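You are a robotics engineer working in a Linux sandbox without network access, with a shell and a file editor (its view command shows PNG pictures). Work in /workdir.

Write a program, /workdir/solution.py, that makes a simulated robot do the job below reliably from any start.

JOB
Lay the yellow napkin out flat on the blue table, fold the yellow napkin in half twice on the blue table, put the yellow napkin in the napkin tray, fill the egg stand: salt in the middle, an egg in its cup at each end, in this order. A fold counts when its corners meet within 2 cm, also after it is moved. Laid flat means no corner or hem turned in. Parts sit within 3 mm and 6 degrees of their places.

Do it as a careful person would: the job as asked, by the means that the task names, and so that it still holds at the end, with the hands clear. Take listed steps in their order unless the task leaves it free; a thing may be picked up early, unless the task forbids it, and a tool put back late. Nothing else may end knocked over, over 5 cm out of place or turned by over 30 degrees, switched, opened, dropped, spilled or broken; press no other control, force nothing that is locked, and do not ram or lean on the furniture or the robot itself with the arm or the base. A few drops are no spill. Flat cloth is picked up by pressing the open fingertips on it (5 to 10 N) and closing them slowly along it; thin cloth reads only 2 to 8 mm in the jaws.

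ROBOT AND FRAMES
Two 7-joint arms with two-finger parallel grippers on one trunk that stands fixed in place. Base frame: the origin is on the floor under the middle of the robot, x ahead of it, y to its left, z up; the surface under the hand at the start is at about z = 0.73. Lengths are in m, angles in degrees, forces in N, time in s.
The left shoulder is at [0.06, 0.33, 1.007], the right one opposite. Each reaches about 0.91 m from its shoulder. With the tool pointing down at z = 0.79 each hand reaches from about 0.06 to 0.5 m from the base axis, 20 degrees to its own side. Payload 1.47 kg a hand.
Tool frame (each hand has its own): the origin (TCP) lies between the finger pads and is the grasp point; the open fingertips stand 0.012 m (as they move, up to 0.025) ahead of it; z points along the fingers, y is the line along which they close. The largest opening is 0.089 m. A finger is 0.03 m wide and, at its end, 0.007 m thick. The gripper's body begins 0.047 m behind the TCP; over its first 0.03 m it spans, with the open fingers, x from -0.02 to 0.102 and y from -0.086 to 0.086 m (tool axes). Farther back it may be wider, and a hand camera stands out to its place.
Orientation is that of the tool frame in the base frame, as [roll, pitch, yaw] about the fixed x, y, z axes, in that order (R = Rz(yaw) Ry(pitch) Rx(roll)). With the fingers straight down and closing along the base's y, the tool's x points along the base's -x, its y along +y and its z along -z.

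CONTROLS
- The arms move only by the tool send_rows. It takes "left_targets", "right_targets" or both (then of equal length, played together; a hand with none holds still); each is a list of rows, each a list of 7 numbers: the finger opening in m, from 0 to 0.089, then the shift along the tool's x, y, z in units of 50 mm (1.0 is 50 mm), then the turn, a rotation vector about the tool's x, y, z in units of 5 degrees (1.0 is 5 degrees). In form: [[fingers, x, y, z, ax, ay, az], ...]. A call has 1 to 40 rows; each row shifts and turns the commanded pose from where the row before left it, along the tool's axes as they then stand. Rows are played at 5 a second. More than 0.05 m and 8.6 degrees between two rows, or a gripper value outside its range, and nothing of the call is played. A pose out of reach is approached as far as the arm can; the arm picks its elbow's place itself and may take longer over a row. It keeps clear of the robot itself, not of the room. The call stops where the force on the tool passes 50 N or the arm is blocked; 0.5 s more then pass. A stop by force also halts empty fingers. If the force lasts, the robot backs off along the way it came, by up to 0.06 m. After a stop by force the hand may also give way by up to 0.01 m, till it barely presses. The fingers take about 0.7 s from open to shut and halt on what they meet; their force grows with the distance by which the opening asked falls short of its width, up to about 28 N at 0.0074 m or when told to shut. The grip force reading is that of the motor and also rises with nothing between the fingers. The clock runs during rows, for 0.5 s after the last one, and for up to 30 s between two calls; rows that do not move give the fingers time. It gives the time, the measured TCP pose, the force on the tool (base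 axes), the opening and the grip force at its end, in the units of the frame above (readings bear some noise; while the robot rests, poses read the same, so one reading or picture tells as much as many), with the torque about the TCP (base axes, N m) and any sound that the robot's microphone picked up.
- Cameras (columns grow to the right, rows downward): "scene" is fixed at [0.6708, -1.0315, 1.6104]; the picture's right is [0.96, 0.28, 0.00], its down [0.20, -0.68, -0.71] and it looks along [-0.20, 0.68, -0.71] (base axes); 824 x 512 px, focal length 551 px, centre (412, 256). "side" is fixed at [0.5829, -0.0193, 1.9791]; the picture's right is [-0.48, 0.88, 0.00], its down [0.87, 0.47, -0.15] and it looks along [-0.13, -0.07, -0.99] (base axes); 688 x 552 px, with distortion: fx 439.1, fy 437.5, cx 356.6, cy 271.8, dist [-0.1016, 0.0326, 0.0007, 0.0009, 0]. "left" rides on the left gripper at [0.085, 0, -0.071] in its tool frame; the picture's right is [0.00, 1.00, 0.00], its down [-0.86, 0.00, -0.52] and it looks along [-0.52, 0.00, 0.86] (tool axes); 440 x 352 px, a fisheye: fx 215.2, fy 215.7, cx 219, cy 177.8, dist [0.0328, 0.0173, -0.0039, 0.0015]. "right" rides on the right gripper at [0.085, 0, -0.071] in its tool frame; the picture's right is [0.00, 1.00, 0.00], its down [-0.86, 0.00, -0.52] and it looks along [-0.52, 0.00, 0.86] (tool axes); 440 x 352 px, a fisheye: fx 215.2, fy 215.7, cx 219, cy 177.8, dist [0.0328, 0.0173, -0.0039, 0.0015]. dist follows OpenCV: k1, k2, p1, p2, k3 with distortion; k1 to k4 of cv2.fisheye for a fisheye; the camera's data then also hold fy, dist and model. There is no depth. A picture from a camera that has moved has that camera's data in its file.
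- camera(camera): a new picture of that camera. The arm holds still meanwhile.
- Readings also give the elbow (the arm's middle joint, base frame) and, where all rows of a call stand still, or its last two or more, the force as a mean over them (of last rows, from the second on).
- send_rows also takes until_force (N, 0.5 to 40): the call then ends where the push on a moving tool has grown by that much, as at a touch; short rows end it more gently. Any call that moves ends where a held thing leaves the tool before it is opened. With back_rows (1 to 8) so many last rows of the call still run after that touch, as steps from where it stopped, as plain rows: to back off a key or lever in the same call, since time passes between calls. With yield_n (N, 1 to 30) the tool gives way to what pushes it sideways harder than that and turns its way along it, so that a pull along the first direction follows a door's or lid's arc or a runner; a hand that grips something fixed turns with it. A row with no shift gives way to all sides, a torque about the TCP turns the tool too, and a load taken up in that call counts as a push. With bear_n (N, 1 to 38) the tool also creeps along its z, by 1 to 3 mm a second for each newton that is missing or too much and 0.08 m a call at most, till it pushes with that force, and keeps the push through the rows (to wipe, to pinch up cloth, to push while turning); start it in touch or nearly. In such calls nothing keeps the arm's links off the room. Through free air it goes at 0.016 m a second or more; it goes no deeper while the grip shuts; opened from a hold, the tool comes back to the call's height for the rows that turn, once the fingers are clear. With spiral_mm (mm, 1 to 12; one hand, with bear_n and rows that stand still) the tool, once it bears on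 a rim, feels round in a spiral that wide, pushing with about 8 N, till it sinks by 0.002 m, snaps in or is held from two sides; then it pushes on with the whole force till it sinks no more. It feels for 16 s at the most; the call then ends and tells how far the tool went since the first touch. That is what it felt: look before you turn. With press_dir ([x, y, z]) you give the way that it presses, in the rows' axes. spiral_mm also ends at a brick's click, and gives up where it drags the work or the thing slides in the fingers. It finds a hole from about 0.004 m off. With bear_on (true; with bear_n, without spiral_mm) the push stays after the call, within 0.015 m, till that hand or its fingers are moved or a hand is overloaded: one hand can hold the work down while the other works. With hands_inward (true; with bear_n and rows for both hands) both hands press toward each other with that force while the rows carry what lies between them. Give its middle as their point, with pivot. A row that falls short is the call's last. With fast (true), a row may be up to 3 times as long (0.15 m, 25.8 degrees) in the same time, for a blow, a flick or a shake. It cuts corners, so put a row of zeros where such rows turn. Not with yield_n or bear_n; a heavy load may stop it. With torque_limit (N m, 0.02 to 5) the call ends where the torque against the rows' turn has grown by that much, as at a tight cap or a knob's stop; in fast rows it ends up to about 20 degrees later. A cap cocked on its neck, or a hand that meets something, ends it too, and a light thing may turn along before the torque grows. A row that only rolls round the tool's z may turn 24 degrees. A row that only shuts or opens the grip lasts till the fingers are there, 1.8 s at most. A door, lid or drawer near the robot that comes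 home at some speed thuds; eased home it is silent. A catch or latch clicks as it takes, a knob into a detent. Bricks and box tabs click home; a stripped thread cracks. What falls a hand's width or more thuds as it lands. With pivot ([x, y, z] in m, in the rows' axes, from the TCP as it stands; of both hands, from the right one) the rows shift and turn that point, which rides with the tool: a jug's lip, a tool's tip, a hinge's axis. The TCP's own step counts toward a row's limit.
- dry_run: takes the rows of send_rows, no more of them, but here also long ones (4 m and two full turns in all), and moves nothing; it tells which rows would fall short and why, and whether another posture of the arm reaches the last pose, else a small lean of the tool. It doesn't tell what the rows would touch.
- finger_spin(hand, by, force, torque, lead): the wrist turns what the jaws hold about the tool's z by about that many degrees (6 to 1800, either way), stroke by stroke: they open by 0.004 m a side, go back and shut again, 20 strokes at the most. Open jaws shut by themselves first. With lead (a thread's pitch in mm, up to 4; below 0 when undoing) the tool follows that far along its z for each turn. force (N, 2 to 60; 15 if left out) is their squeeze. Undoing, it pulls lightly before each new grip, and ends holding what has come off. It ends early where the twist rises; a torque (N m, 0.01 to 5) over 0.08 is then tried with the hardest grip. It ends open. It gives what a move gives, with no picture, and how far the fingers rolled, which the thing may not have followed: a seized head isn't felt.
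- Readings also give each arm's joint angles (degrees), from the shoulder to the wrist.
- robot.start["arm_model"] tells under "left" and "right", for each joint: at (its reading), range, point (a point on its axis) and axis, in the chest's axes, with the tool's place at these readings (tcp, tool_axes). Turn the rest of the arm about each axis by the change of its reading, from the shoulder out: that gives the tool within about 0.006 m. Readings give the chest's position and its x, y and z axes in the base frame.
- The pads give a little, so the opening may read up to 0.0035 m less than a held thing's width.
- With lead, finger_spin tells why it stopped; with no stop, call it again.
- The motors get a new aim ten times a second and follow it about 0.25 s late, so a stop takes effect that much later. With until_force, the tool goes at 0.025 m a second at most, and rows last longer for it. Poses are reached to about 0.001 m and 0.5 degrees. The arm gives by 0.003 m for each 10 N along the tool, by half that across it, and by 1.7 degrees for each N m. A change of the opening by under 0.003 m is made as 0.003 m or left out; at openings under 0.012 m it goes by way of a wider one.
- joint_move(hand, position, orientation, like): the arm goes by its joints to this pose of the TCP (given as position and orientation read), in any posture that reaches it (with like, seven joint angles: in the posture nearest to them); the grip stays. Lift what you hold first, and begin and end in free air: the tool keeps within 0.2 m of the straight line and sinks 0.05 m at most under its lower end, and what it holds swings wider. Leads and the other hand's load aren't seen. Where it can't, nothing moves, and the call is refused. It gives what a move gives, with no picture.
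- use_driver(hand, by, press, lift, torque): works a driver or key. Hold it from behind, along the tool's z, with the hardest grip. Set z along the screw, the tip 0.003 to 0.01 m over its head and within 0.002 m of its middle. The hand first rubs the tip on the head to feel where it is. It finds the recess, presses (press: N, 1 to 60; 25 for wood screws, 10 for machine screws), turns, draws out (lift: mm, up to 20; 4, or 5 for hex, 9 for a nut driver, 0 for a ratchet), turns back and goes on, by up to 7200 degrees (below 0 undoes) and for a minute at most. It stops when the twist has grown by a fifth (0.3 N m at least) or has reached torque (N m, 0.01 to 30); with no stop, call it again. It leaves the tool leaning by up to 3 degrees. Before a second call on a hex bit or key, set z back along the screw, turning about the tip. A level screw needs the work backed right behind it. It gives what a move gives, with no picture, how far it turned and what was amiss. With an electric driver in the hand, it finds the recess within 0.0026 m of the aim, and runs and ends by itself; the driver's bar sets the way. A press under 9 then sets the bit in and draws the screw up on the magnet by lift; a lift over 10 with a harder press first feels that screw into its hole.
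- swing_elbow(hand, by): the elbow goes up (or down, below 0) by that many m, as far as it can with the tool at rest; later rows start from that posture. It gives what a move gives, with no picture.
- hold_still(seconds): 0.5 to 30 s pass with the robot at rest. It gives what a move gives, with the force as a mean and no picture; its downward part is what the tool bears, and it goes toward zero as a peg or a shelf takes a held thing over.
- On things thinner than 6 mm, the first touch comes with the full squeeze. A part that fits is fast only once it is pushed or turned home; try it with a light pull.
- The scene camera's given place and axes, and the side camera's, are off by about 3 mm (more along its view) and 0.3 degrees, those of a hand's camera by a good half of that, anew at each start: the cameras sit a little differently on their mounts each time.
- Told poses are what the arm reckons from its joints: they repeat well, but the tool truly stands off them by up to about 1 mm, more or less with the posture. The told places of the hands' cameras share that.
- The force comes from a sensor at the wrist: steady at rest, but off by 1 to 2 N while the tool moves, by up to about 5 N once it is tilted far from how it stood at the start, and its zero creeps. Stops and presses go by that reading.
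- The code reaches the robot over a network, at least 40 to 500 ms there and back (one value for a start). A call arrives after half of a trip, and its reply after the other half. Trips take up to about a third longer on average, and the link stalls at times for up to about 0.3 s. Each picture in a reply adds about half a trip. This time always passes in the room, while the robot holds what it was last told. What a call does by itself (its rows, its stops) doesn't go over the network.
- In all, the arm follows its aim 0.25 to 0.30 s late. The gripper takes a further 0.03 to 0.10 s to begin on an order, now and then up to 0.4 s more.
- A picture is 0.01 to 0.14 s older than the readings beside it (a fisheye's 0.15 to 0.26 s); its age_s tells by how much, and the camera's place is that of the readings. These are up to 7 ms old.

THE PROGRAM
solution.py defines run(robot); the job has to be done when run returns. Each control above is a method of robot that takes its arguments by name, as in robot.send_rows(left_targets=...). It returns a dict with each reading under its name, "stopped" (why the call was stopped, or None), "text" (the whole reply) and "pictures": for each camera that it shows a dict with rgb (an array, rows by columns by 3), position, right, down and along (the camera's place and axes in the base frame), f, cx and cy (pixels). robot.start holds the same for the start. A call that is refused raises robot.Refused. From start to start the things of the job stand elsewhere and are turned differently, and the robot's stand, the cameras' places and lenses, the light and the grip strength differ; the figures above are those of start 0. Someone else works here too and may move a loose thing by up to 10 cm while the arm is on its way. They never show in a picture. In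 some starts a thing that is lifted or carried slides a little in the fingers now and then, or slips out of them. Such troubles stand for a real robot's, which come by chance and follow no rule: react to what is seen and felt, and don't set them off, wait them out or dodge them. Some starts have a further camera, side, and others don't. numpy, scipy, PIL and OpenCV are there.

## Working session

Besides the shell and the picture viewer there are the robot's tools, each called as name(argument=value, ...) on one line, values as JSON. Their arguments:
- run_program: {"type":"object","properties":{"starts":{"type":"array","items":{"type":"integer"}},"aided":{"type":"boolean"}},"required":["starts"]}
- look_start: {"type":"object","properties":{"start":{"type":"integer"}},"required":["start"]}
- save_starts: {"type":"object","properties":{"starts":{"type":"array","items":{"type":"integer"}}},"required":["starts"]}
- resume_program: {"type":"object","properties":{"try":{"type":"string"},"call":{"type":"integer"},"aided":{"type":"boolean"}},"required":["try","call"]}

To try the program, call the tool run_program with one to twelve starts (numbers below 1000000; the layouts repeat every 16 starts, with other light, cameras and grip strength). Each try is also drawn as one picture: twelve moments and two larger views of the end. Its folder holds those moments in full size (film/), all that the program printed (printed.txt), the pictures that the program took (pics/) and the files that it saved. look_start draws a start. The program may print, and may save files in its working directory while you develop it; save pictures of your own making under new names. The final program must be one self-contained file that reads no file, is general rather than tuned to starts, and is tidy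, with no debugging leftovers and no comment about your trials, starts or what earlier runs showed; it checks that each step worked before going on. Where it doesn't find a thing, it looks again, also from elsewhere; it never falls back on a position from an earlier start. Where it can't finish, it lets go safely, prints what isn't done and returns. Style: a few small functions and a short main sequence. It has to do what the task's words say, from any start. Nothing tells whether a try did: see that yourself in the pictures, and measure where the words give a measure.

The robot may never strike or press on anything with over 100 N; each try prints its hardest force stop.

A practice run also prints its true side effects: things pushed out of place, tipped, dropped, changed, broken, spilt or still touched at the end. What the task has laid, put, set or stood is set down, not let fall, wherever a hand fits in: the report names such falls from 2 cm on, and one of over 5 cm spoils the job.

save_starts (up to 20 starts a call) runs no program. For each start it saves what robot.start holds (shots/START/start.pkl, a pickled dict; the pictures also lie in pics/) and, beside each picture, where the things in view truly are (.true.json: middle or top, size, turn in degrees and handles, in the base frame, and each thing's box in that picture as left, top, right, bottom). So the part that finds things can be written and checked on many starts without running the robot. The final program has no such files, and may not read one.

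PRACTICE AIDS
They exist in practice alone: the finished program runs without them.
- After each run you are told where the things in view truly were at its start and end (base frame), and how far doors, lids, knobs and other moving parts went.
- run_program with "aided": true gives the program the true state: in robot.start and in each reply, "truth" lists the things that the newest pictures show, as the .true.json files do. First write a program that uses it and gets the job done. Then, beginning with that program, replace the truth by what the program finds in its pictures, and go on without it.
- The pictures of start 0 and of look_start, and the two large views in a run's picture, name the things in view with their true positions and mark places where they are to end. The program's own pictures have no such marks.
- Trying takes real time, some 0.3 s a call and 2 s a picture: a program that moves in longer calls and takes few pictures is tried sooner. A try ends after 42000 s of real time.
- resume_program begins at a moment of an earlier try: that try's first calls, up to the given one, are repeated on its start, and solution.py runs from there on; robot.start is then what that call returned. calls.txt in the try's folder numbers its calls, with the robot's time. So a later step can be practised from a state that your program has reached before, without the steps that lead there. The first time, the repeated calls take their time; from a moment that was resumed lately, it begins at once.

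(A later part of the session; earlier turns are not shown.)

```bash
cd /workdir && python3 - <<'E'
import glob,cv2,numpy as np
ims=[]
for s in (2,9,3,5):
    fs=sorted(glob.glob(f'runs/007_start{s}/peek_*'))
    two=[f for f in fs if cv2.imread(f)[:250,310:].mean()>5]
    ims+=[cv2.resize(cv2.imread(f),(480,240),interpolation=cv2.INTER_AREA) for f in two[{2:0,9:3,3:-6,5:0}[s]:][:6 if s!=2 else 6]]
while len(ims)%4: ims.append(ims[0]*0)
cv2.imwrite('v/m.jpg',np.vstack([np.hstack(ims[j:j+4]) for j in range(0,len(ims),4)]))
E
```

```text
(no output)
```

View /workdir/v/m.jpg

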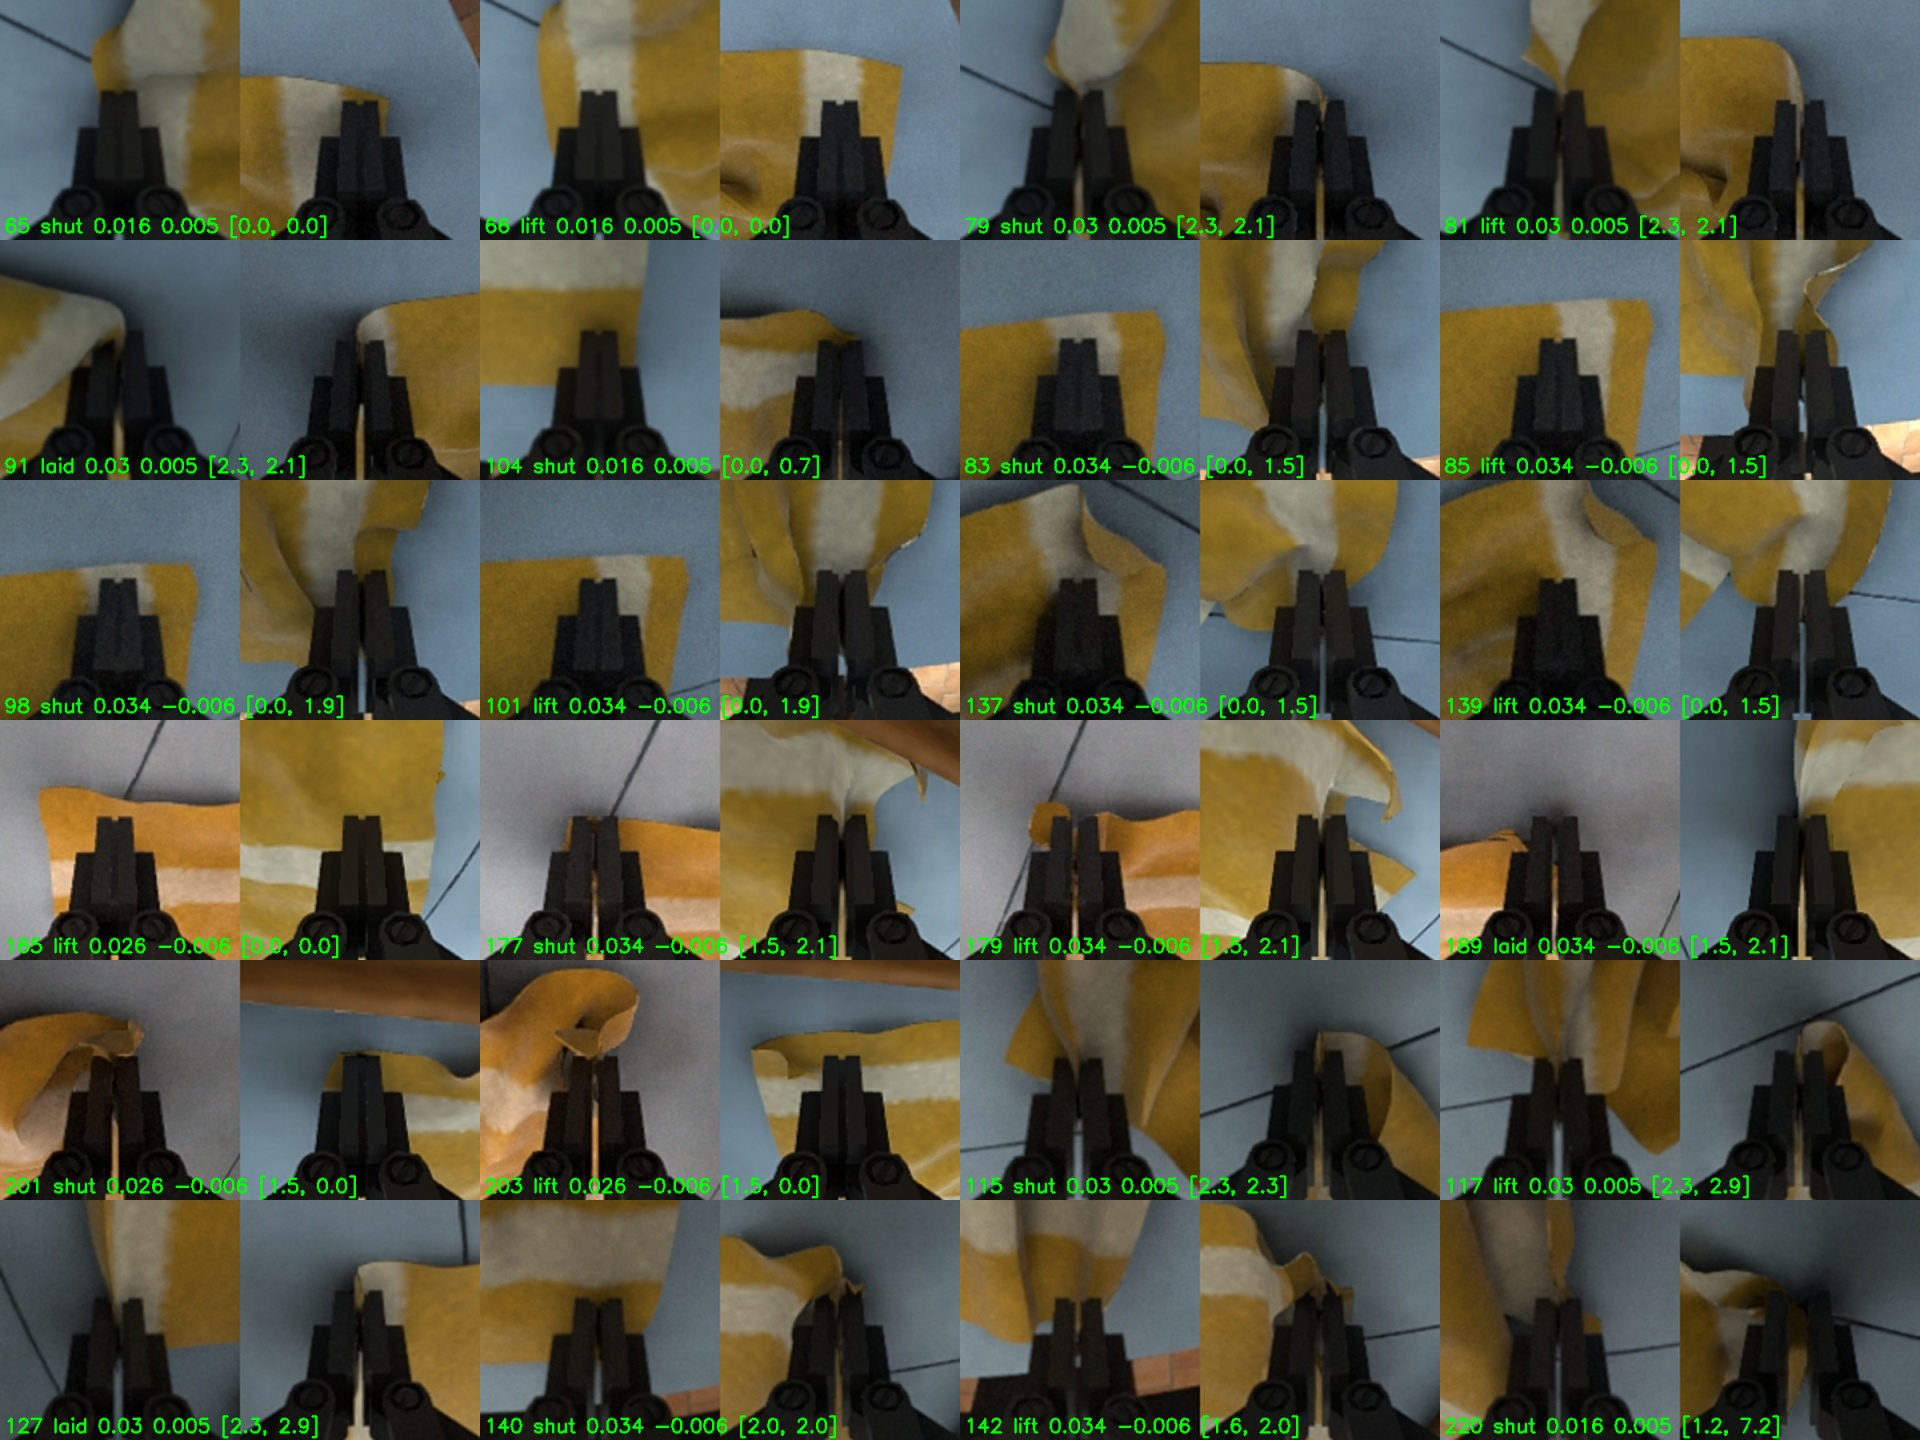

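```bash
cd /workdir && ls && wc -l src/*.py && cat src/a_head.py src/b_arms.py
```

```text
bak
build.sh
dev
exp
mont.py
pics
plot_layouts.py
runs
shots
solution.py
src
start0
v
   40 src/a_head.py
  105 src/b_arms.py
   90 src/c_vision.py
  157 src/d_things.py
  143 src/e_place.py
  107 src/f_napkin.py
  230 src/g_cloth.py
   72 src/y_debug.py
   23 src/z_main.py
  967 total
"""Lays out, folds and stows the napkin, then fills the egg stand."""
import itertools

import cv2
import numpy as np
from scipy import ndimage, optimize
from scipy.spatial.transform import Rotation

HANDS = ('left', 'right')
SIDE = {'left': 1, 'right': -1}
TABLE = 0.73
OPEN = 0.089
TIPS = 0.026            # from the TCP to the tips of nearly shut fingers
CLOTH = 0.33            # the napkin's side
UP = np.array([0.0, 0.0, 1.0])


class Failed(Exception):
    """A step that cannot be finished."""


def unit(v):
    return np.asarray(v, float) / max(np.linalg.norm(v), 1e-9)


def heading(degrees):
    return np.array([np.cos(np.radians(degrees)), np.sin(np.radians(degrees))])


def bearing(v):
    return np.degrees(np.arctan2(v[1], v[0]))


def at(xy, z):
    return np.array([xy[0], xy[1], z])


def turn(axis, degrees):
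    return Rotation.from_rotvec(unit(axis) * np.radians(degrees)).as_matrix()


# ---------------------------------------------------------------- arms

def down(yaw):
    """Fingers down; at yaw 0 they close along y and the camera is on the robot's side."""
    return turn(UP, yaw) @ np.diag([-1.0, 1.0, -1.0])


def wrist_yaw(hand, yaw):
    """The yaw with the same closing line that this wrist takes with ease."""
    return SIDE[hand] * ((SIDE[hand] * yaw - 125) % 180 + 125)


def from_shoulder(hand, p):
    return np.asarray(p) - [0.06, 0.33 * SIDE[hand], 1.007]


def in_reach(hand, p, axes):
    v = from_shoulder(hand, p) - 0.247 * axes[:, 2]
    along = v @ axes[:, 2]
    return np.hypot(along, np.linalg.norm(v - along * axes[:, 2]) - 0.076) < 0.622


def reaching(hand, p, yaw):
    """Fingers down, leaning outward no more than the reach demands."""
    v = from_shoulder(hand, p)
    for lean in range(0, 80, 2):
        axes = turn([v[1], -v[0], 0], lean) @ down(yaw)
        if in_reach(hand, p, axes):
            break
    return axes


def pack(hand, p, axes, opening):
    """A pose as numbers to interpolate: position, lean (a rotation vector), the wrist's yaw, opening."""
    axis = np.cross(-UP, axes[:, 2])
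    lean = unit(axis) * np.arctan2(np.linalg.norm(axis), -axes[2, 2])
    yaw = bearing(-(Rotation.from_rotvec(-lean).as_matrix() @ axes)[:, 0])
    return np.r_[p, lean, np.radians(SIDE[hand] * ((SIDE[hand] * yaw + 20) % 360 - 20)), opening]


class Arms:
    """Moves the hands along straight lines in the base frame and keeps the last readings."""

    def __init__(self, robot):
        self.robot = robot
        self.state = dict(robot.start)
        self.grip = {h: min(OPEN, self.state[h + '_width']) for h in HANDS}

    def position(self, hand):
        return np.array(self.state[hand + '_position'], float)

    def axes(self, hand):
        return Rotation.from_euler('xyz', self.state[hand + '_orientation'], degrees=True).as_matrix()

    def width(self, hand):
        return self.state[hand + '_width']

    def picture(self, camera):
        self.state.update(self.robot.camera(camera=camera))
        return self.state['pictures'][camera]

    def rows(self, legs, step, swing):
        now = {h: (self.position(h), self.axes(h), self.grip[h]) for h in HANDS if any(h in leg for leg in legs)}
        rows = {h: [] for h in now}
        for leg in legs:
            goal = {h: tuple(old if new is None else new for old, new in
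                             itertools.zip_longest(now[h], leg.get(h, ()))) for h in now}
            ends = {h: (pack(h, *now[h]), pack(h, *goal[h])) for h in now}
            count = max([leg.get('rows', 1)] + [int(np.ceil(max(
                np.linalg.norm((b - a)[:3]) / leg.get('step', step),
                np.degrees(np.hypot(np.linalg.norm((b - a)[3:6]) * 1.3, (b - a)[6] * 1.05)) / swing))) for a, b in ends.values()])
            for h, (a, b) in ends.items():
                for v in np.linspace(a, b, count + 1)[1:]:
                    p, axes = v[:3], Rotation.from_rotvec(v[3:6]).as_matrix() @ down(np.degrees(v[6]))
                    last_p, last_axes, _ = now[h]
                    twist = Rotation.from_matrix(last_axes.T @ axes).as_rotvec(degrees=True)
                    rows[h].append(np.r_[np.clip(v[7], 0, OPEN), last_axes.T @ (p - last_p) / 0.05, twist / 5].tolist())
                    now[h] = (p, axes, v[7])
        return rows, {h: pose[0] for h, pose in now.items()}

    def move(self, *legs, step=0.048, **options):
        """Each leg maps hands to (position, axes, opening); None keeps a value. Returns what cut the move short."""
        rows, goals = self.rows(legs, step, 22 if options.get('fast') else 8)
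        for i in range(0, len(next(iter(rows.values()))), 40):
            part = {h: r[i:i + 40] for h, r in rows.items()}
            self.state.update(self.robot.send_rows(**{h + '_targets': r for h, r in part.items()}, **options))
            if self.state['stopped']:
                log('STOP', self.state['stopped'])
                return self.state['stopped']
            self.grip.update({h: r[-1][0] for h, r in part.items()})
        if any(np.linalg.norm(self.position(h) - goal) > 0.015 for h, goal in goals.items()):
            log('SHORT', {h: np.round(self.position(h) - goal, 3).tolist() for h, goal in goals.items()}, repr([l for l in self.state['text'].split('\n') if 'short' in l]))
            return 'out of reach'

    def travel(self, leg):
        """A quick move through free air that ends at rest."""
        return self.move(leg, {'rows': 2}, step=0.09, fast=True)

    def can(self, *legs):
        rows, _ = self.rows(legs, 0.09, 22)
        text = self.robot.dry_run(**{h + '_targets': r[:40] for h, r in rows.items()})['text']
        if 'fall short' in text:
            log('CANNOT', text)
        return 'fall short' not in text
```

```bash
cd /workdir && cat src/c_vision.py src/d_things.py
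```

```text
# ---------------------------------------------------------------- pictures

def project(pic, points):
    """Pixel (column, row) of base-frame points in a hand camera's fisheye picture."""
    v = np.asarray(points, float) - pic['position']
    x, y, z = v @ pic['right'], v @ pic['down'], v @ pic['along']
    r = np.maximum(np.hypot(x, y), 1e-9)
    angle = np.arctan2(r, z)
    scale = angle * np.polyval([*pic['dist'][::-1], 1], angle ** 2) / r
    return np.stack([pic['cx'] + pic['f'] * scale * x, pic['cy'] + pic['fy'] * scale * y], -1) - 0.5


def tints(pic):
    """Per pixel, against the table's blue: redness, yellowness and brightness (log ratios)."""
    if 'tints' not in pic:
        r, g, b = np.log(cv2.GaussianBlur(pic['rgb'].astype(np.float32), (0, 0), 0.6) + 4).transpose(2, 0, 1)
        t = np.dstack([r - g, g - b, g])
        upper = t[:210, 60:380].reshape(-1, 3)
        upper = upper[upper[:, 2] > np.log(55)]
        warmth = upper[:, 0] + upper[:, 1]
        blue = upper[warmth < np.percentile(warmth, 10) + 0.15]
        pic['tints'] = t - np.median(blue, 0)
    return pic['tints']


class Overhead:
    """A picture laid onto a level plane: rows run along x, columns along y."""

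    def __init__(self, pic, centre, half, z=TABLE, cell=0.001):
        self.cell, self.origin, self.z, self.lens = cell, np.asarray(centre[:2]) - half, z, pic['position']
        count = np.round(2 * np.broadcast_to(half, 2) / cell).astype(int)
        self.xy = self.origin + cell * np.moveaxis(np.indices(count), 0, -1)
        self.uv = project(pic, np.dstack([self.xy, np.full(count, z)])).astype(np.float32)
        self.red, self.yellow, self.light = cv2.remap(tints(pic), self.uv, None, cv2.INTER_LINEAR,
                                                      borderValue=(0, 0, -9)).transpose(2, 0, 1)

    def sample(self, image, xy):
        return ndimage.map_coordinates(image, np.moveaxis((xy - self.origin) / self.cell, -1, 0), order=1)

    def silhouette(self, points):
        """The polygon, counterclockwise, that a convex body covers in this view."""
        rays = points - self.lens
        flat = (self.lens + rays * (self.z - self.lens[2]) / rays[:, 2:])[:, :2]
        return flat[cv2.convexHull(flat.astype(np.float32), returnPoints=False)[:, 0]]

    def covered(self, polygon, margin=0.0):
        mask = np.zeros(self.red.shape, np.uint8)
        cv2.fillPoly(mask, [np.round((polygon - self.origin) / self.cell).astype(np.int32)[:, ::-1]], 1)
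        return morph(mask, cv2.MORPH_DILATE, round(margin / self.cell))


def disc(radius):
    return cv2.getStructuringElement(cv2.MORPH_ELLIPSE, (2 * radius + 1,) * 2)


def morph(mask, operation, radius):
    return cv2.morphologyEx(mask.astype(np.uint8), operation, disc(radius)) > 0


def napkin_mask(view):
    yellow = morph((view.yellow > 0.42) & (view.yellow > 1.6 * view.red) & (view.light > -1.2), cv2.MORPH_OPEN, 2)
    wood = morph((view.red > 0.33) & (view.yellow < 1.35 * view.red), cv2.MORPH_OPEN, 4)
    pale = (view.red + view.yellow > 0.25) & (view.light > -0.7) & ~morph(wood, cv2.MORPH_DILATE, 3)
    rim = view.red + view.yellow > 0.45 * cv2.dilate(view.red + view.yellow, disc(3))
    mask = morph(yellow | (pale & rim & morph(yellow, cv2.MORPH_DILATE, 16)), cv2.MORPH_CLOSE, 2)
    labels, count = ndimage.label(morph(mask, cv2.MORPH_OPEN, 1))
    if count == 0:
        return mask
    return ndimage.binary_fill_holes(labels == 1 + np.argmax(ndimage.sum(yellow, labels, range(1, count + 1))))


def trace(view, mask):
    """The mask's outline in the base frame, counterclockwise, a point every millimetre."""
    ring = max(cv2.findContours(mask.astype(np.uint8), cv2.RETR_EXTERNAL, cv2.CHAIN_APPROX_NONE)[0], key=len)
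    ring = ndimage.gaussian_filter1d(view.origin + view.cell * ring[:, 0, ::-1], 1.2, axis=0, mode='wrap')
    ring = ring if cv2.contourArea(ring.astype(np.float32), True) > 0 else ring[::-1]
    return resample(ring)


def resample(polygon, count=None):
    """Evenly spaced points round a polygon: so many, or one every millimetre."""
    closed = np.r_[polygon, polygon[:1]]
    way = np.r_[0, np.cumsum(np.linalg.norm(np.diff(closed, axis=0), axis=1))]
    stops = np.linspace(0, way[-1], count or max(3, round(way[-1] / 0.001)), endpoint=False)
    return np.stack([np.interp(stops, way, closed[:, k]) for k in (0, 1)], 1)


def cross(a, b):
    return a[..., 0] * b[..., 1] - a[..., 1] * b[..., 0]

# ---------------------------------------------------------------- finding the rigid things

BLOCKS = {'tray': (0.245, 0.245, 0.028), 'stand': (0.192, 0.068, 0.02), 'holder': (0.128, 0.056, 0.02)}
RADIUS = {'cup': 0.025, 'egg': 0.021, 'salt': 0.0155}
EGG_LENGTH = 0.056
HOLDER_FLOOR = TABLE + 0.004


def box(centre, size, yaw):
    a, b = heading(yaw) * size[0] / 2, heading(yaw + 90) * size[1] / 2
    return np.asarray(centre[:2]) + np.array([a + b, b - a, -a - b, a - b])


def lathe(profile):
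    """Points on a body of revolution with these (radius, height) rings."""
    return np.array([at(r * heading(a), z) for r, z in profile for a in range(0, 360, 10)])


EGG = lathe([(0.021 * np.sin(t) * (1 + 0.1 * np.cos(t)), EGG_LENGTH * (1 - np.cos(t)) / 2) for t in np.linspace(0, np.pi, 17)])
BODIES = {'cup': lathe([(0.018, 0), (0.021, 0.03), (0.025, 0.047)]),
          'salt': lathe([(0.0155, 0), (0.0155, 0.044), (0.013, 0.057), (0.008, 0.061)]),
          'egg': EGG,
          'lying egg': (EGG - [0, 0, EGG_LENGTH / 2])[:, [2, 1, 0]] + [0, 0, 0.0205],
          **{kind: np.array([at(p, z) for p in box((0, 0), size, 0) for z in (0, size[2])]) for kind, size in BLOCKS.items()}}


class Thing:
    """A thing's kind and place. A lying egg's yaw is the way in which its pointed end lies."""

    def __init__(self, kind, xy, yaw=0.0, foot=TABLE, lying=False):
        self.kind, self.xy, self.yaw, self.foot, self.lying = kind, np.array(xy, float), yaw, foot, lying
        self.match = 0.0

    def body(self):
        return BODIES['lying egg' if self.lying else self.kind] @ turn(UP, self.yaw).T + at(self.xy, self.foot)

    def gap(self, points):
        """Distance of points on the table from this thing."""
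        if self.kind in BLOCKS:
            return gap(box(self.xy, BLOCKS[self.kind], self.yaw), points)
        return np.linalg.norm(points - self.xy, axis=-1) - (EGG_LENGTH / 2 if self.lying else RADIUS[self.kind])


def gap(polygon, points):
    """Distance of points from a convex counterclockwise polygon; below 0 inside it."""
    edges = np.roll(polygon, -1, 0) - polygon
    offsets = np.asarray(points)[..., None, :] - polygon
    share = np.clip((offsets * edges).sum(-1) / (edges ** 2).sum(-1), 0, 1)
    distance = np.linalg.norm(offsets - share[..., None] * edges, axis=-1).min(-1)
    return np.where((cross(edges, offsets) > 0).all(-1), -distance, distance)


def ramp(value, low, high):
    return np.clip((value - low) / (high - low), 0, 1)


def likeness(view, kind):
    """How much each place in the view has this kind's colour, from 0 to 1."""
    red, yellow, light = view.red, view.yellow, view.light
    brown = ramp(red, 0.1, 0.35) * ramp(yellow - 1.35 * red, 0.25, 0.05)
    pale = ramp(light, -0.55, -0.25) * ramp(red, 0.38, 0.28) * ramp(yellow, 0.45, 0.33)

    def with_gloss(blue):
        shine = cv2.morphologyEx(light, cv2.MORPH_TOPHAT, disc(5))
        return np.maximum(blue, ramp(shine, 0.15, 0.35) * ramp(red, 0.3, 0.2) * cv2.dilate(blue, disc(7)))
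    return {'tray': lambda: brown * ramp(light, -1.6, -1.1) * ramp(yellow - red, -0.15, 0),
            'stand': lambda: brown * ramp(light, -0.1, -0.45),
            'egg': lambda: ramp(red, 0.2, 0.36) * ramp(yellow - red, 0.22, 0.1) * ramp(light, -0.65, -0.35),
            'holder': lambda: ramp(yellow, 0.04, 0.17) * ramp(light, -1.1, -0.8) * ramp(yellow - red, 0.25, 0.15),
            'salt': lambda: pale * ramp(red + yellow, 0.05, 0.2),
            'cup': lambda: with_gloss(ramp(-yellow, 0.03, 0.2) * ramp(light, -2.2, -1.7) * ramp(light, 0.1, -0.2))}[kind]()


def spot(view, colour, kind, allowed):
    """The rough place at which a patch of this colour has the kind's size and shape."""
    shrink = lambda image: cv2.resize(image.astype(np.float32), None, fx=0.25, fy=0.25, interpolation=cv2.INTER_AREA)
    xy, colour, allowed = shrink(view.xy), shrink(colour), shrink(allowed) > 0.5
    half = int(max(BLOCKS.get(kind, [0.05])) * 0.71 / (4 * view.cell)) + 4
    offsets = 4 * view.cell * (np.moveaxis(np.indices((2 * half + 1,) * 2), 0, -1) - half)
    best = Thing(kind, xy[0, 0])
    for yaw in range(0, {'tray': 90, 'stand': 180, 'holder': 180}.get(kind, 1), 5):
        distance = Thing(kind, (0, 0), yaw).gap(offsets)
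        inside, around = distance < 0, (distance > 0.006) & (distance < 0.016)
        score = allowed * cv2.filter2D(colour, -1, inside / inside.sum() - 0.6 * around / around.sum(), borderType=cv2.BORDER_CONSTANT)
        if score.max() > best.match:
            best = Thing(kind, xy.reshape(-1, 2)[score.argmax()], yaw)
            best.match = score.max()
    top = BODIES[kind][:, 2].max()
    best.xy += (view.lens[:2] - best.xy) * 0.6 * top / (view.lens[2] - view.z)
    return best


def refine(view, colour, thing):
    """Shifts and turns the thing till its silhouette lies on the colour's border; gives the contrast there."""
    def contrast(pose, depth):
        thing.xy, thing.yaw = pose[:2] / 1000, pose[2] * turning
        ring = resample(view.silhouette(thing.body()), 120)
        along = np.roll(ring, -1, 0) - np.roll(ring, 1, 0)
        outward = along[:, ::-1] * [1, -1] / np.linalg.norm(along, axis=1, keepdims=True)
        steps = outward * depth * np.array([0.3, 0.65, 1])[:, None, None]
        return np.mean(view.sample(colour, ring - steps) - view.sample(colour, ring + steps))
    turning = 5 if thing.lying else 0.7
    pose = np.r_[thing.xy * 1000, thing.yaw / turning]
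    for depth in (0.009, 0.003):
        pose = optimize.minimize(lambda p: -contrast(p, depth), pose, method='Nelder-Mead', options=dict(
            initial_simplex=pose + 500 * depth * np.r_[np.zeros((1, 3)), np.eye(3)], xatol=0.1, fatol=1e-3)).x
    return contrast(pose, 0.003)


def settle_egg(view, colour, egg, holder):
    """Tells an egg in the holder from one that stands or lies on the table."""
    if holder and min(np.linalg.norm(egg.xy - hole) for hole in holes(holder)) < 0.02:
        choices = [Thing('egg', egg.xy, foot=HOLDER_FLOOR)]
    else:
        choices = [Thing('egg', egg.xy)] + [Thing('egg', egg.xy, yaw, lying=True) for yaw in range(0, 360, 60)]
    best = max(choices, key=lambda choice: refine(view, colour, choice) * (1 if choice.lying else 1.1))
    best.match = egg.match
    return best


def holes(block):
    return [block.xy + offset * heading(block.yaw) for offset in {'holder': (-0.037, 0.037), 'stand': (0, -0.064, 0.064)}[block.kind]]


def find(view, kinds, allowed, known=()):
    """Finds these kinds one after the other, each in what the earlier ones leave unexplained."""
    found = list(known)
    napkin = morph(napkin_mask(view), cv2.MORPH_DILATE, 3)
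    for kind in kinds:
        colour = likeness(view, kind) * ~napkin
        rest = colour.copy()
        for other in found:
            if (other.kind, kind) not in (('holder', 'egg'), ('stand', 'egg'), ('stand', 'cup'), ('stand', 'salt')):
                rest[view.covered(view.silhouette(other.body()), 0.003)] = 0
        thing = spot(view, rest, kind, allowed)
        if thing.match < 0.3:
            continue
        if kind == 'egg':
            thing = settle_egg(view, colour, thing, next((t for t in found if t.kind == 'holder'), None))
        else:
            refine(view, rest if kind == 'salt' else colour, thing)
        found.append(thing)
    return found[len(known):]


def table_edges(pic):
    """The x of the table's front edge and the y of its left edge."""
    view = Overhead(pic, (0.5, 0.1), np.array([0.35, 0.5]), cell=0.002)
    blue = morph((np.abs(view.red + view.yellow) < 0.16) & (view.light > -0.8), cv2.MORPH_OPEN, 7)
    labels, count = ndimage.label(blue)
    if count == 0:
        raise Failed('the blue table is not in view')
    table = labels == np.bincount(labels[blue]).argmax()
    front = np.percentile(table.argmax(0)[table.any(0)], 40)
    left = np.percentile((table.shape[1] - 1 - table[:, ::-1].argmax(1))[table.any(1)], 80)
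    return view.origin + view.cell * np.array([front, left])
```

```bash
cd /workdir && cat src/e_place.py src/f_napkin.py
```

```text
# ---------------------------------------------------------------- the table and what stands on it

SMALL = ['stand', 'holder', 'egg', 'egg', 'cup', 'cup', 'salt']
GRASP_HEIGHT = {'cup': 0.054, 'egg': 0.040, 'salt': 0.052}      # of the TCP over the thing's foot
CLEAR = 0.88                                                     # TCP height that passes over everything


def eye(xy, height, yaw):
    """The pose from which a hand's camera sees a place clear of its own fingers."""
    return at(xy + heading(yaw) * (0.085 - 0.27 * height), TABLE + height - 0.071), down(yaw), OPEN


class Table:
    """The table's front and left edges, and the rigid things on it."""

    def __init__(self, arms):
        arms.travel({h: ((0.33, 0.27 * SIDE[h], 1.08), down(0), OPEN) for h in HANDS})
        self.front, self.left = table_edges(arms.picture('left'))
        self.things = []
        self.survey(arms, {'left': SMALL, 'right': ['tray']})

    def spot(self, from_front, from_left):
        return np.array([self.front + from_front, self.left - from_left])

    def all(self, kind):
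        return [t for t in self.things if t.kind == kind]

    def one(self, kind):
        return self.all(kind)[0]

    def on_top(self, xy):
        return (xy[..., 0] > self.front - 0.005) & (xy[..., 0] < self.front + 0.55) & (np.abs(self.left - 0.51 - xy[..., 1]) < 0.5)

    def survey(self, arms, wanted):
        """Finds the kinds wanted of each hand's camera, from further places if need be."""
        middles = {'left': self.spot(0.18, 0.23), 'right': self.spot(0.23, 0.76)}
        for shift, yaw in (((0, 0), 0), ((0.02, 0), 90), ((-0.04, 0.08), 45)):
            arms.travel({h: eye(middles[h] + np.multiply(shift, (1, -SIDE[h])), 0.4, yaw * SIDE[h]) for h in wanted})
            for hand, kinds in wanted.items():
                view = Overhead(arms.picture(hand), middles[hand], 0.3)
                self.things = [t for t in self.things if t.kind not in kinds]
                self.things += find(view, kinds, self.on_top(view.xy), self.things)
            wanted = {h: kinds for h, kinds in wanted.items() if any(len(self.all(k)) < kinds.count(k) for k in kinds)}
            if not wanted:
                return
        raise Failed('not everything was found on the table')

    def room(self, points, skip=None):
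        """Free room around these points."""
        return np.min([t.gap(points) for t in self.things if t is not skip], 0)


class Patch:
    """A square of table for the napkin, with its own axes: away from the robot, and to the left."""

    def __init__(self, centre, yaw):
        self.centre, self.yaw = np.asarray(centre), yaw
        self.away, self.left = heading(yaw), heading(yaw + 90)
        self.corners = box(centre, (CLOTH, CLOTH), yaw)

    def point(self, away, left):
        return self.centre + away * self.away + left * self.left


def choose_patch(table):
    """The best place for the open napkin between the things that have to stay."""
    centres = table.spot(0, 0) + np.mgrid[0.175:0.28:0.01, -0.58:-0.36:0.005].reshape(2, -1).T
    fixed = np.concatenate([resample(box(t.xy, BLOCKS[t.kind], t.yaw), 40) for t in table.things if t.kind in BLOCKS])
    loose = np.array([t.xy for t in table.things if t.kind not in BLOCKS])
    choices = []
    for yaw in range(-16, 17, 4):
        outside = lambda points: np.abs((points - centres[:, None]) @ np.c_[heading(yaw), heading(yaw + 90)]).max(-1) - CLOTH / 2
        depth = box((0, 0), (CLOTH, CLOTH), yaw)[:, 0].max()
        room, edge = outside(fixed).min(1), centres[:, 0] - depth - table.front
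        merit = (np.minimum(room, 0.02) + 0.2 * np.minimum(room, 0.05) + np.minimum(edge, 0.02) - 0.0002 * abs(yaw)
                 - 0.002 * (outside(loose) < 0.06).sum(1) - 0.15 * np.maximum(0, centres[:, 0] + depth - 0.68))
        choices.append((merit.max(), Patch(centres[merit.argmax()], yaw)))
    return max(choices, key=lambda choice: choice[0])[1]


def grasp_yaw(table, thing, xy):
    """The yaw at which the left hand's open fingers have the most room around this place."""
    def room(yaw):
        reach = RADIUS[thing.kind] + 0.016
        fingers = np.array([xy + heading(yaw + 90) * a + heading(yaw) * b for a in (-reach, reach) for b in (-0.015, 0, 0.015)])
        others = [t.gap(fingers).min() for t in table.things if t is not thing and t.kind in RADIUS]
        body = box(xy - heading(yaw) * 0.03, (0.15, 0.17), yaw)
        return min(0.02, *others, table.left + 0.01 - body[:, 1].max()) - 0.00002 * abs(yaw - 80)
    return max(range(0, 151, 10), key=room)


def look_again(arms, table, thing):
    """Updates a thing's place from the left camera as it stands; gives how far it has moved."""
    view = Overhead(arms.picture('left'), thing.xy, 0.16)
    others = [t for t in table.things if t is not thing]
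    found = find(view, [thing.kind], table.on_top(view.xy) & (np.linalg.norm(view.xy - thing.xy, axis=-1) < 0.13), others)
    note_things(arms, view, found)
    if not found:
        raise Failed(f'the {thing.kind} is not in view')
    moved = np.linalg.norm(found[0].xy - thing.xy)
    vars(thing).update(vars(found[0]))
    return moved


def pick(arms, table, thing):
    size = 2 * RADIUS[thing.kind]
    for attempt in range(3):
        p = at(thing.xy, thing.foot + GRASP_HEIGHT[thing.kind])
        axes = reaching('left', p, grasp_yaw(table, thing, thing.xy))
        arms.travel({'left': (at(p, CLEAR), axes, OPEN)})
        if look_again(arms, table, thing) < 0.015:
            break
    p = at(thing.xy, thing.foot + GRASP_HEIGHT[thing.kind])
    arms.move({'left': (p + UP * 0.05, None, size + 0.022)}, {'left': (p,), 'step': 0.025}, {'rows': 1})
    arms.move({'left': (None, None, size - 0.004)})
    log('picked', thing.kind, arms.width('left'), arms.state['left_grasp_force'], arms.state['left_force'])


def set_down(arms, table, thing, xy, foot):
    p = at(xy, foot + GRASP_HEIGHT[thing.kind])
    axes = reaching('left', p, grasp_yaw(table, thing, xy))
    arms.move({'left': (at(arms.position('left'), 0.86),)}, {'left': (at(xy, 0.86), axes)}, {'left': (p + UP * 0.012,), 'step': 0.03})
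    why = arms.move({'left': (p - UP * 0.004,)}, step=0.003, until_force=3)
    log('set', why, arms.position('left') - p, arms.state['left_force'])
    arms.move({'left': (None, None, 2 * RADIUS[thing.kind] + 0.015)}, {'left': (at(xy, CLEAR),)})
    thing.xy, thing.foot = np.asarray(xy), foot


def clear_patch(arms, table, patch):
    """Sets aside what stands in the napkin's way: eggs in their holder, the rest on free table."""
    for thing in table.things:
        if thing.kind in BLOCKS or gap(patch.corners, thing.xy) > 0.06 or thing.foot > TABLE:
            continue
        pick(arms, table, thing)
        if thing.kind == 'egg':
            spot = max(holes(table.one('holder')), key=lambda s: min(t.gap(s) for t in table.all('egg') if t is not thing))
            set_down(arms, table, thing, spot, HOLDER_FLOOR)
        else:
            grid = np.mgrid[table.front + 0.04:0.72:0.01, patch.centre[1]:table.left - 0.06:0.01].reshape(2, -1).T
            merit = np.minimum(np.minimum(table.room(grid, thing), gap(patch.corners, grid) - 0.03), 0.06)
            set_down(arms, table, thing, grid[np.argmax(merit - 0.01 * grid[:, 0])], TABLE)


# ---------------------------------------------------------------- reading the napkin

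STRIPE = 0.025
STRIPE_MARGINS = (0.017, 0.042)         # between the outer stripes and their hems


def normal(v):
    return np.array([-v[1], v[0]])


def meeting(p, u, q, v):
    """Where the line through p along u meets the line through q along v."""
    return p + u * cross(q - p, v) / cross(u, v)


def straight_run(points):
    """For how many points an outline runs on without a kink."""
    for i in range(22, len(points) - 10):
        behind, ahead = unit(points[i] - points[max(4, i - 45)]), unit(points[i + 10] - points[i])
        if behind @ ahead < np.cos(np.radians(24)) or behind @ unit(points[22] - points[4]) < np.cos(np.radians(32)):
            bends = [unit(points[j] - points[j - 10]) @ unit(points[j + 10] - points[j]) for j in range(i, min(i + 10, len(points) - 10))]
            return i + int(np.argmin(bends))
    return len(points) - 10


class Outline:
    """The napkin as seen from above: its rim, counterclockwise, and those of its own corners that lie open."""

    def __init__(self, view, mask):
        self.view, self.rim = view, trace(view, mask)
        self.middle = view.xy[mask].mean(0)
        self.spread = cv2.contourArea(self.rim.astype(np.float32)) / CLOTH ** 2
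        self.white = (view.yellow < 0.66 * np.percentile(view.yellow[mask], 70)).astype(np.float32)
        back, ahead = np.roll(self.rim, 12, 0) - self.rim, np.roll(self.rim, -12, 0) - self.rim
        angle = np.degrees(np.arctan2(cross(ahead, back), (ahead * back).sum(1))) % 360
        self.tips = np.flatnonzero((angle == ndimage.minimum_filter1d(angle, 25, mode='wrap')) & (angle < 135))
        self.corners = [i for i in self.tips if self.corner_match(i) > 0.58]

    def walk(self, i, way):
        return self.rim[(i + way * np.arange(360)) % len(self.rim)]

    def corner_match(self, i):
        """A corner of the cloth is square, with a stripe at its margin along one of its hems."""
        ahead, back = self.walk(i, 1), self.walk(i, -1)
        flanks = unit(ahead[40] - ahead[8]), unit(back[40] - back[8])
        if abs(flanks[0] @ flanks[1]) > 0.32:
            return 0.0
        apex = meeting(ahead[8], flanks[0], back[8], flanks[1])
        inner = np.r_[np.linspace(0.002, 0.006, 3), STRIPE - np.linspace(0.002, 0.006, 3)]
        outer = np.r_[-np.linspace(0.002, 0.006, 3), STRIPE + np.linspace(0.002, 0.006, 3)]

        def whiteness(along, across, offsets):
            grid = np.stack(np.meshgrid(np.arange(0.008, 0.06, 0.003), offsets), -1)
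            return self.view.sample(self.white, apex + grid @ np.array([along, across])).mean()
        return max(whiteness(a, b, margin + error + inner) - whiteness(a, b, margin + error + outer)
                   for a, b in itertools.permutations(flanks) for margin in STRIPE_MARGINS for error in (-0.002, 0, 0.002))

    def hems(self):
        """The runs of hem that start at open corners, the longest first, each with its sense of turning."""
        runs = [(self.walk(i, way), way) for i in self.corners for way in (1, -1)]
        return sorted(((points[:straight_run(points)], way) for points, way in runs), key=lambda run: -len(run[0]))

    def quadrangle(self):
        """The corners of the four lines that fit the rim best, counterclockwise."""
        rough = cv2.boxPoints(cv2.minAreaRect(self.rim.astype(np.float32)))
        rough = rough[::1 if cross(rough[1] - rough[0], rough[2] - rough[1]) > 0 else -1]
        lines = []
        for a, b in zip(rough, np.roll(rough, -1, 0)):
            share = (self.rim - a) @ (b - a) / ((b - a) @ (b - a))
            side = self.rim[(np.abs(share - 0.5) < 0.36) & (cross(unit(b - a), self.rim - self.middle) < 0)]
            lines.append(cv2.fitLine(side.astype(np.float32), cv2.DIST_L1, 0, 1e-4, 1e-3).reshape(2, 2))
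        return np.array([meeting(p, u, q, v) for (u, p), (v, q) in zip(np.roll(lines, 1, 0), lines)], float)

    def sides(self):
        corners = self.quadrangle()
        return np.linalg.norm(np.roll(corners, -1, 0) - corners, axis=1)

    def is_flat(self):
        if len(self.corners) < 4 or self.spread < 0.9:
            return False
        blunt = max(np.linalg.norm(self.rim - corner, axis=1).min() for corner in self.quadrangle())
        return blunt < 0.009 and self.sides().min() > CLOTH - 0.016


def aside(hand, xy):
    return at((0.38, xy[1] + SIDE[hand] * 0.3), 1.06), down(270 * SIDE[hand]), OPEN


def view_napkin(arms, table, xy):
    """Looks from above, and again from elsewhere while the napkin is not wholly in view."""
    others = [table.spot(0.2, 0.5), table.spot(0.2, 0.25), table.spot(0.2, 0.75)]
    for attempt in range(5):
        xy = np.clip(xy, table.spot(0.1, 0.8), table.spot(0.26, 0.25))
        arms.travel({'right': eye(xy, 0.42, -270), 'left': aside('left', (0, min(xy[1], table.left - 0.4)))})
        view = Overhead(arms.picture('right'), xy, 0.32)
        mask = napkin_mask(view) & (view.xy[..., 0] > table.front - 0.03)
        if mask.sum() < 3000:
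            xy = others[attempt % 3]
            continue
        outline = Outline(view, mask)
        note(arms, outline)
        if np.abs(outline.rim[:, 1] - xy[1]).max() < 0.22 or np.abs(outline.middle[1] - xy[1]) < 0.03:
            return outline
        xy = outline.middle
    raise Failed('the napkin is not in view')
```

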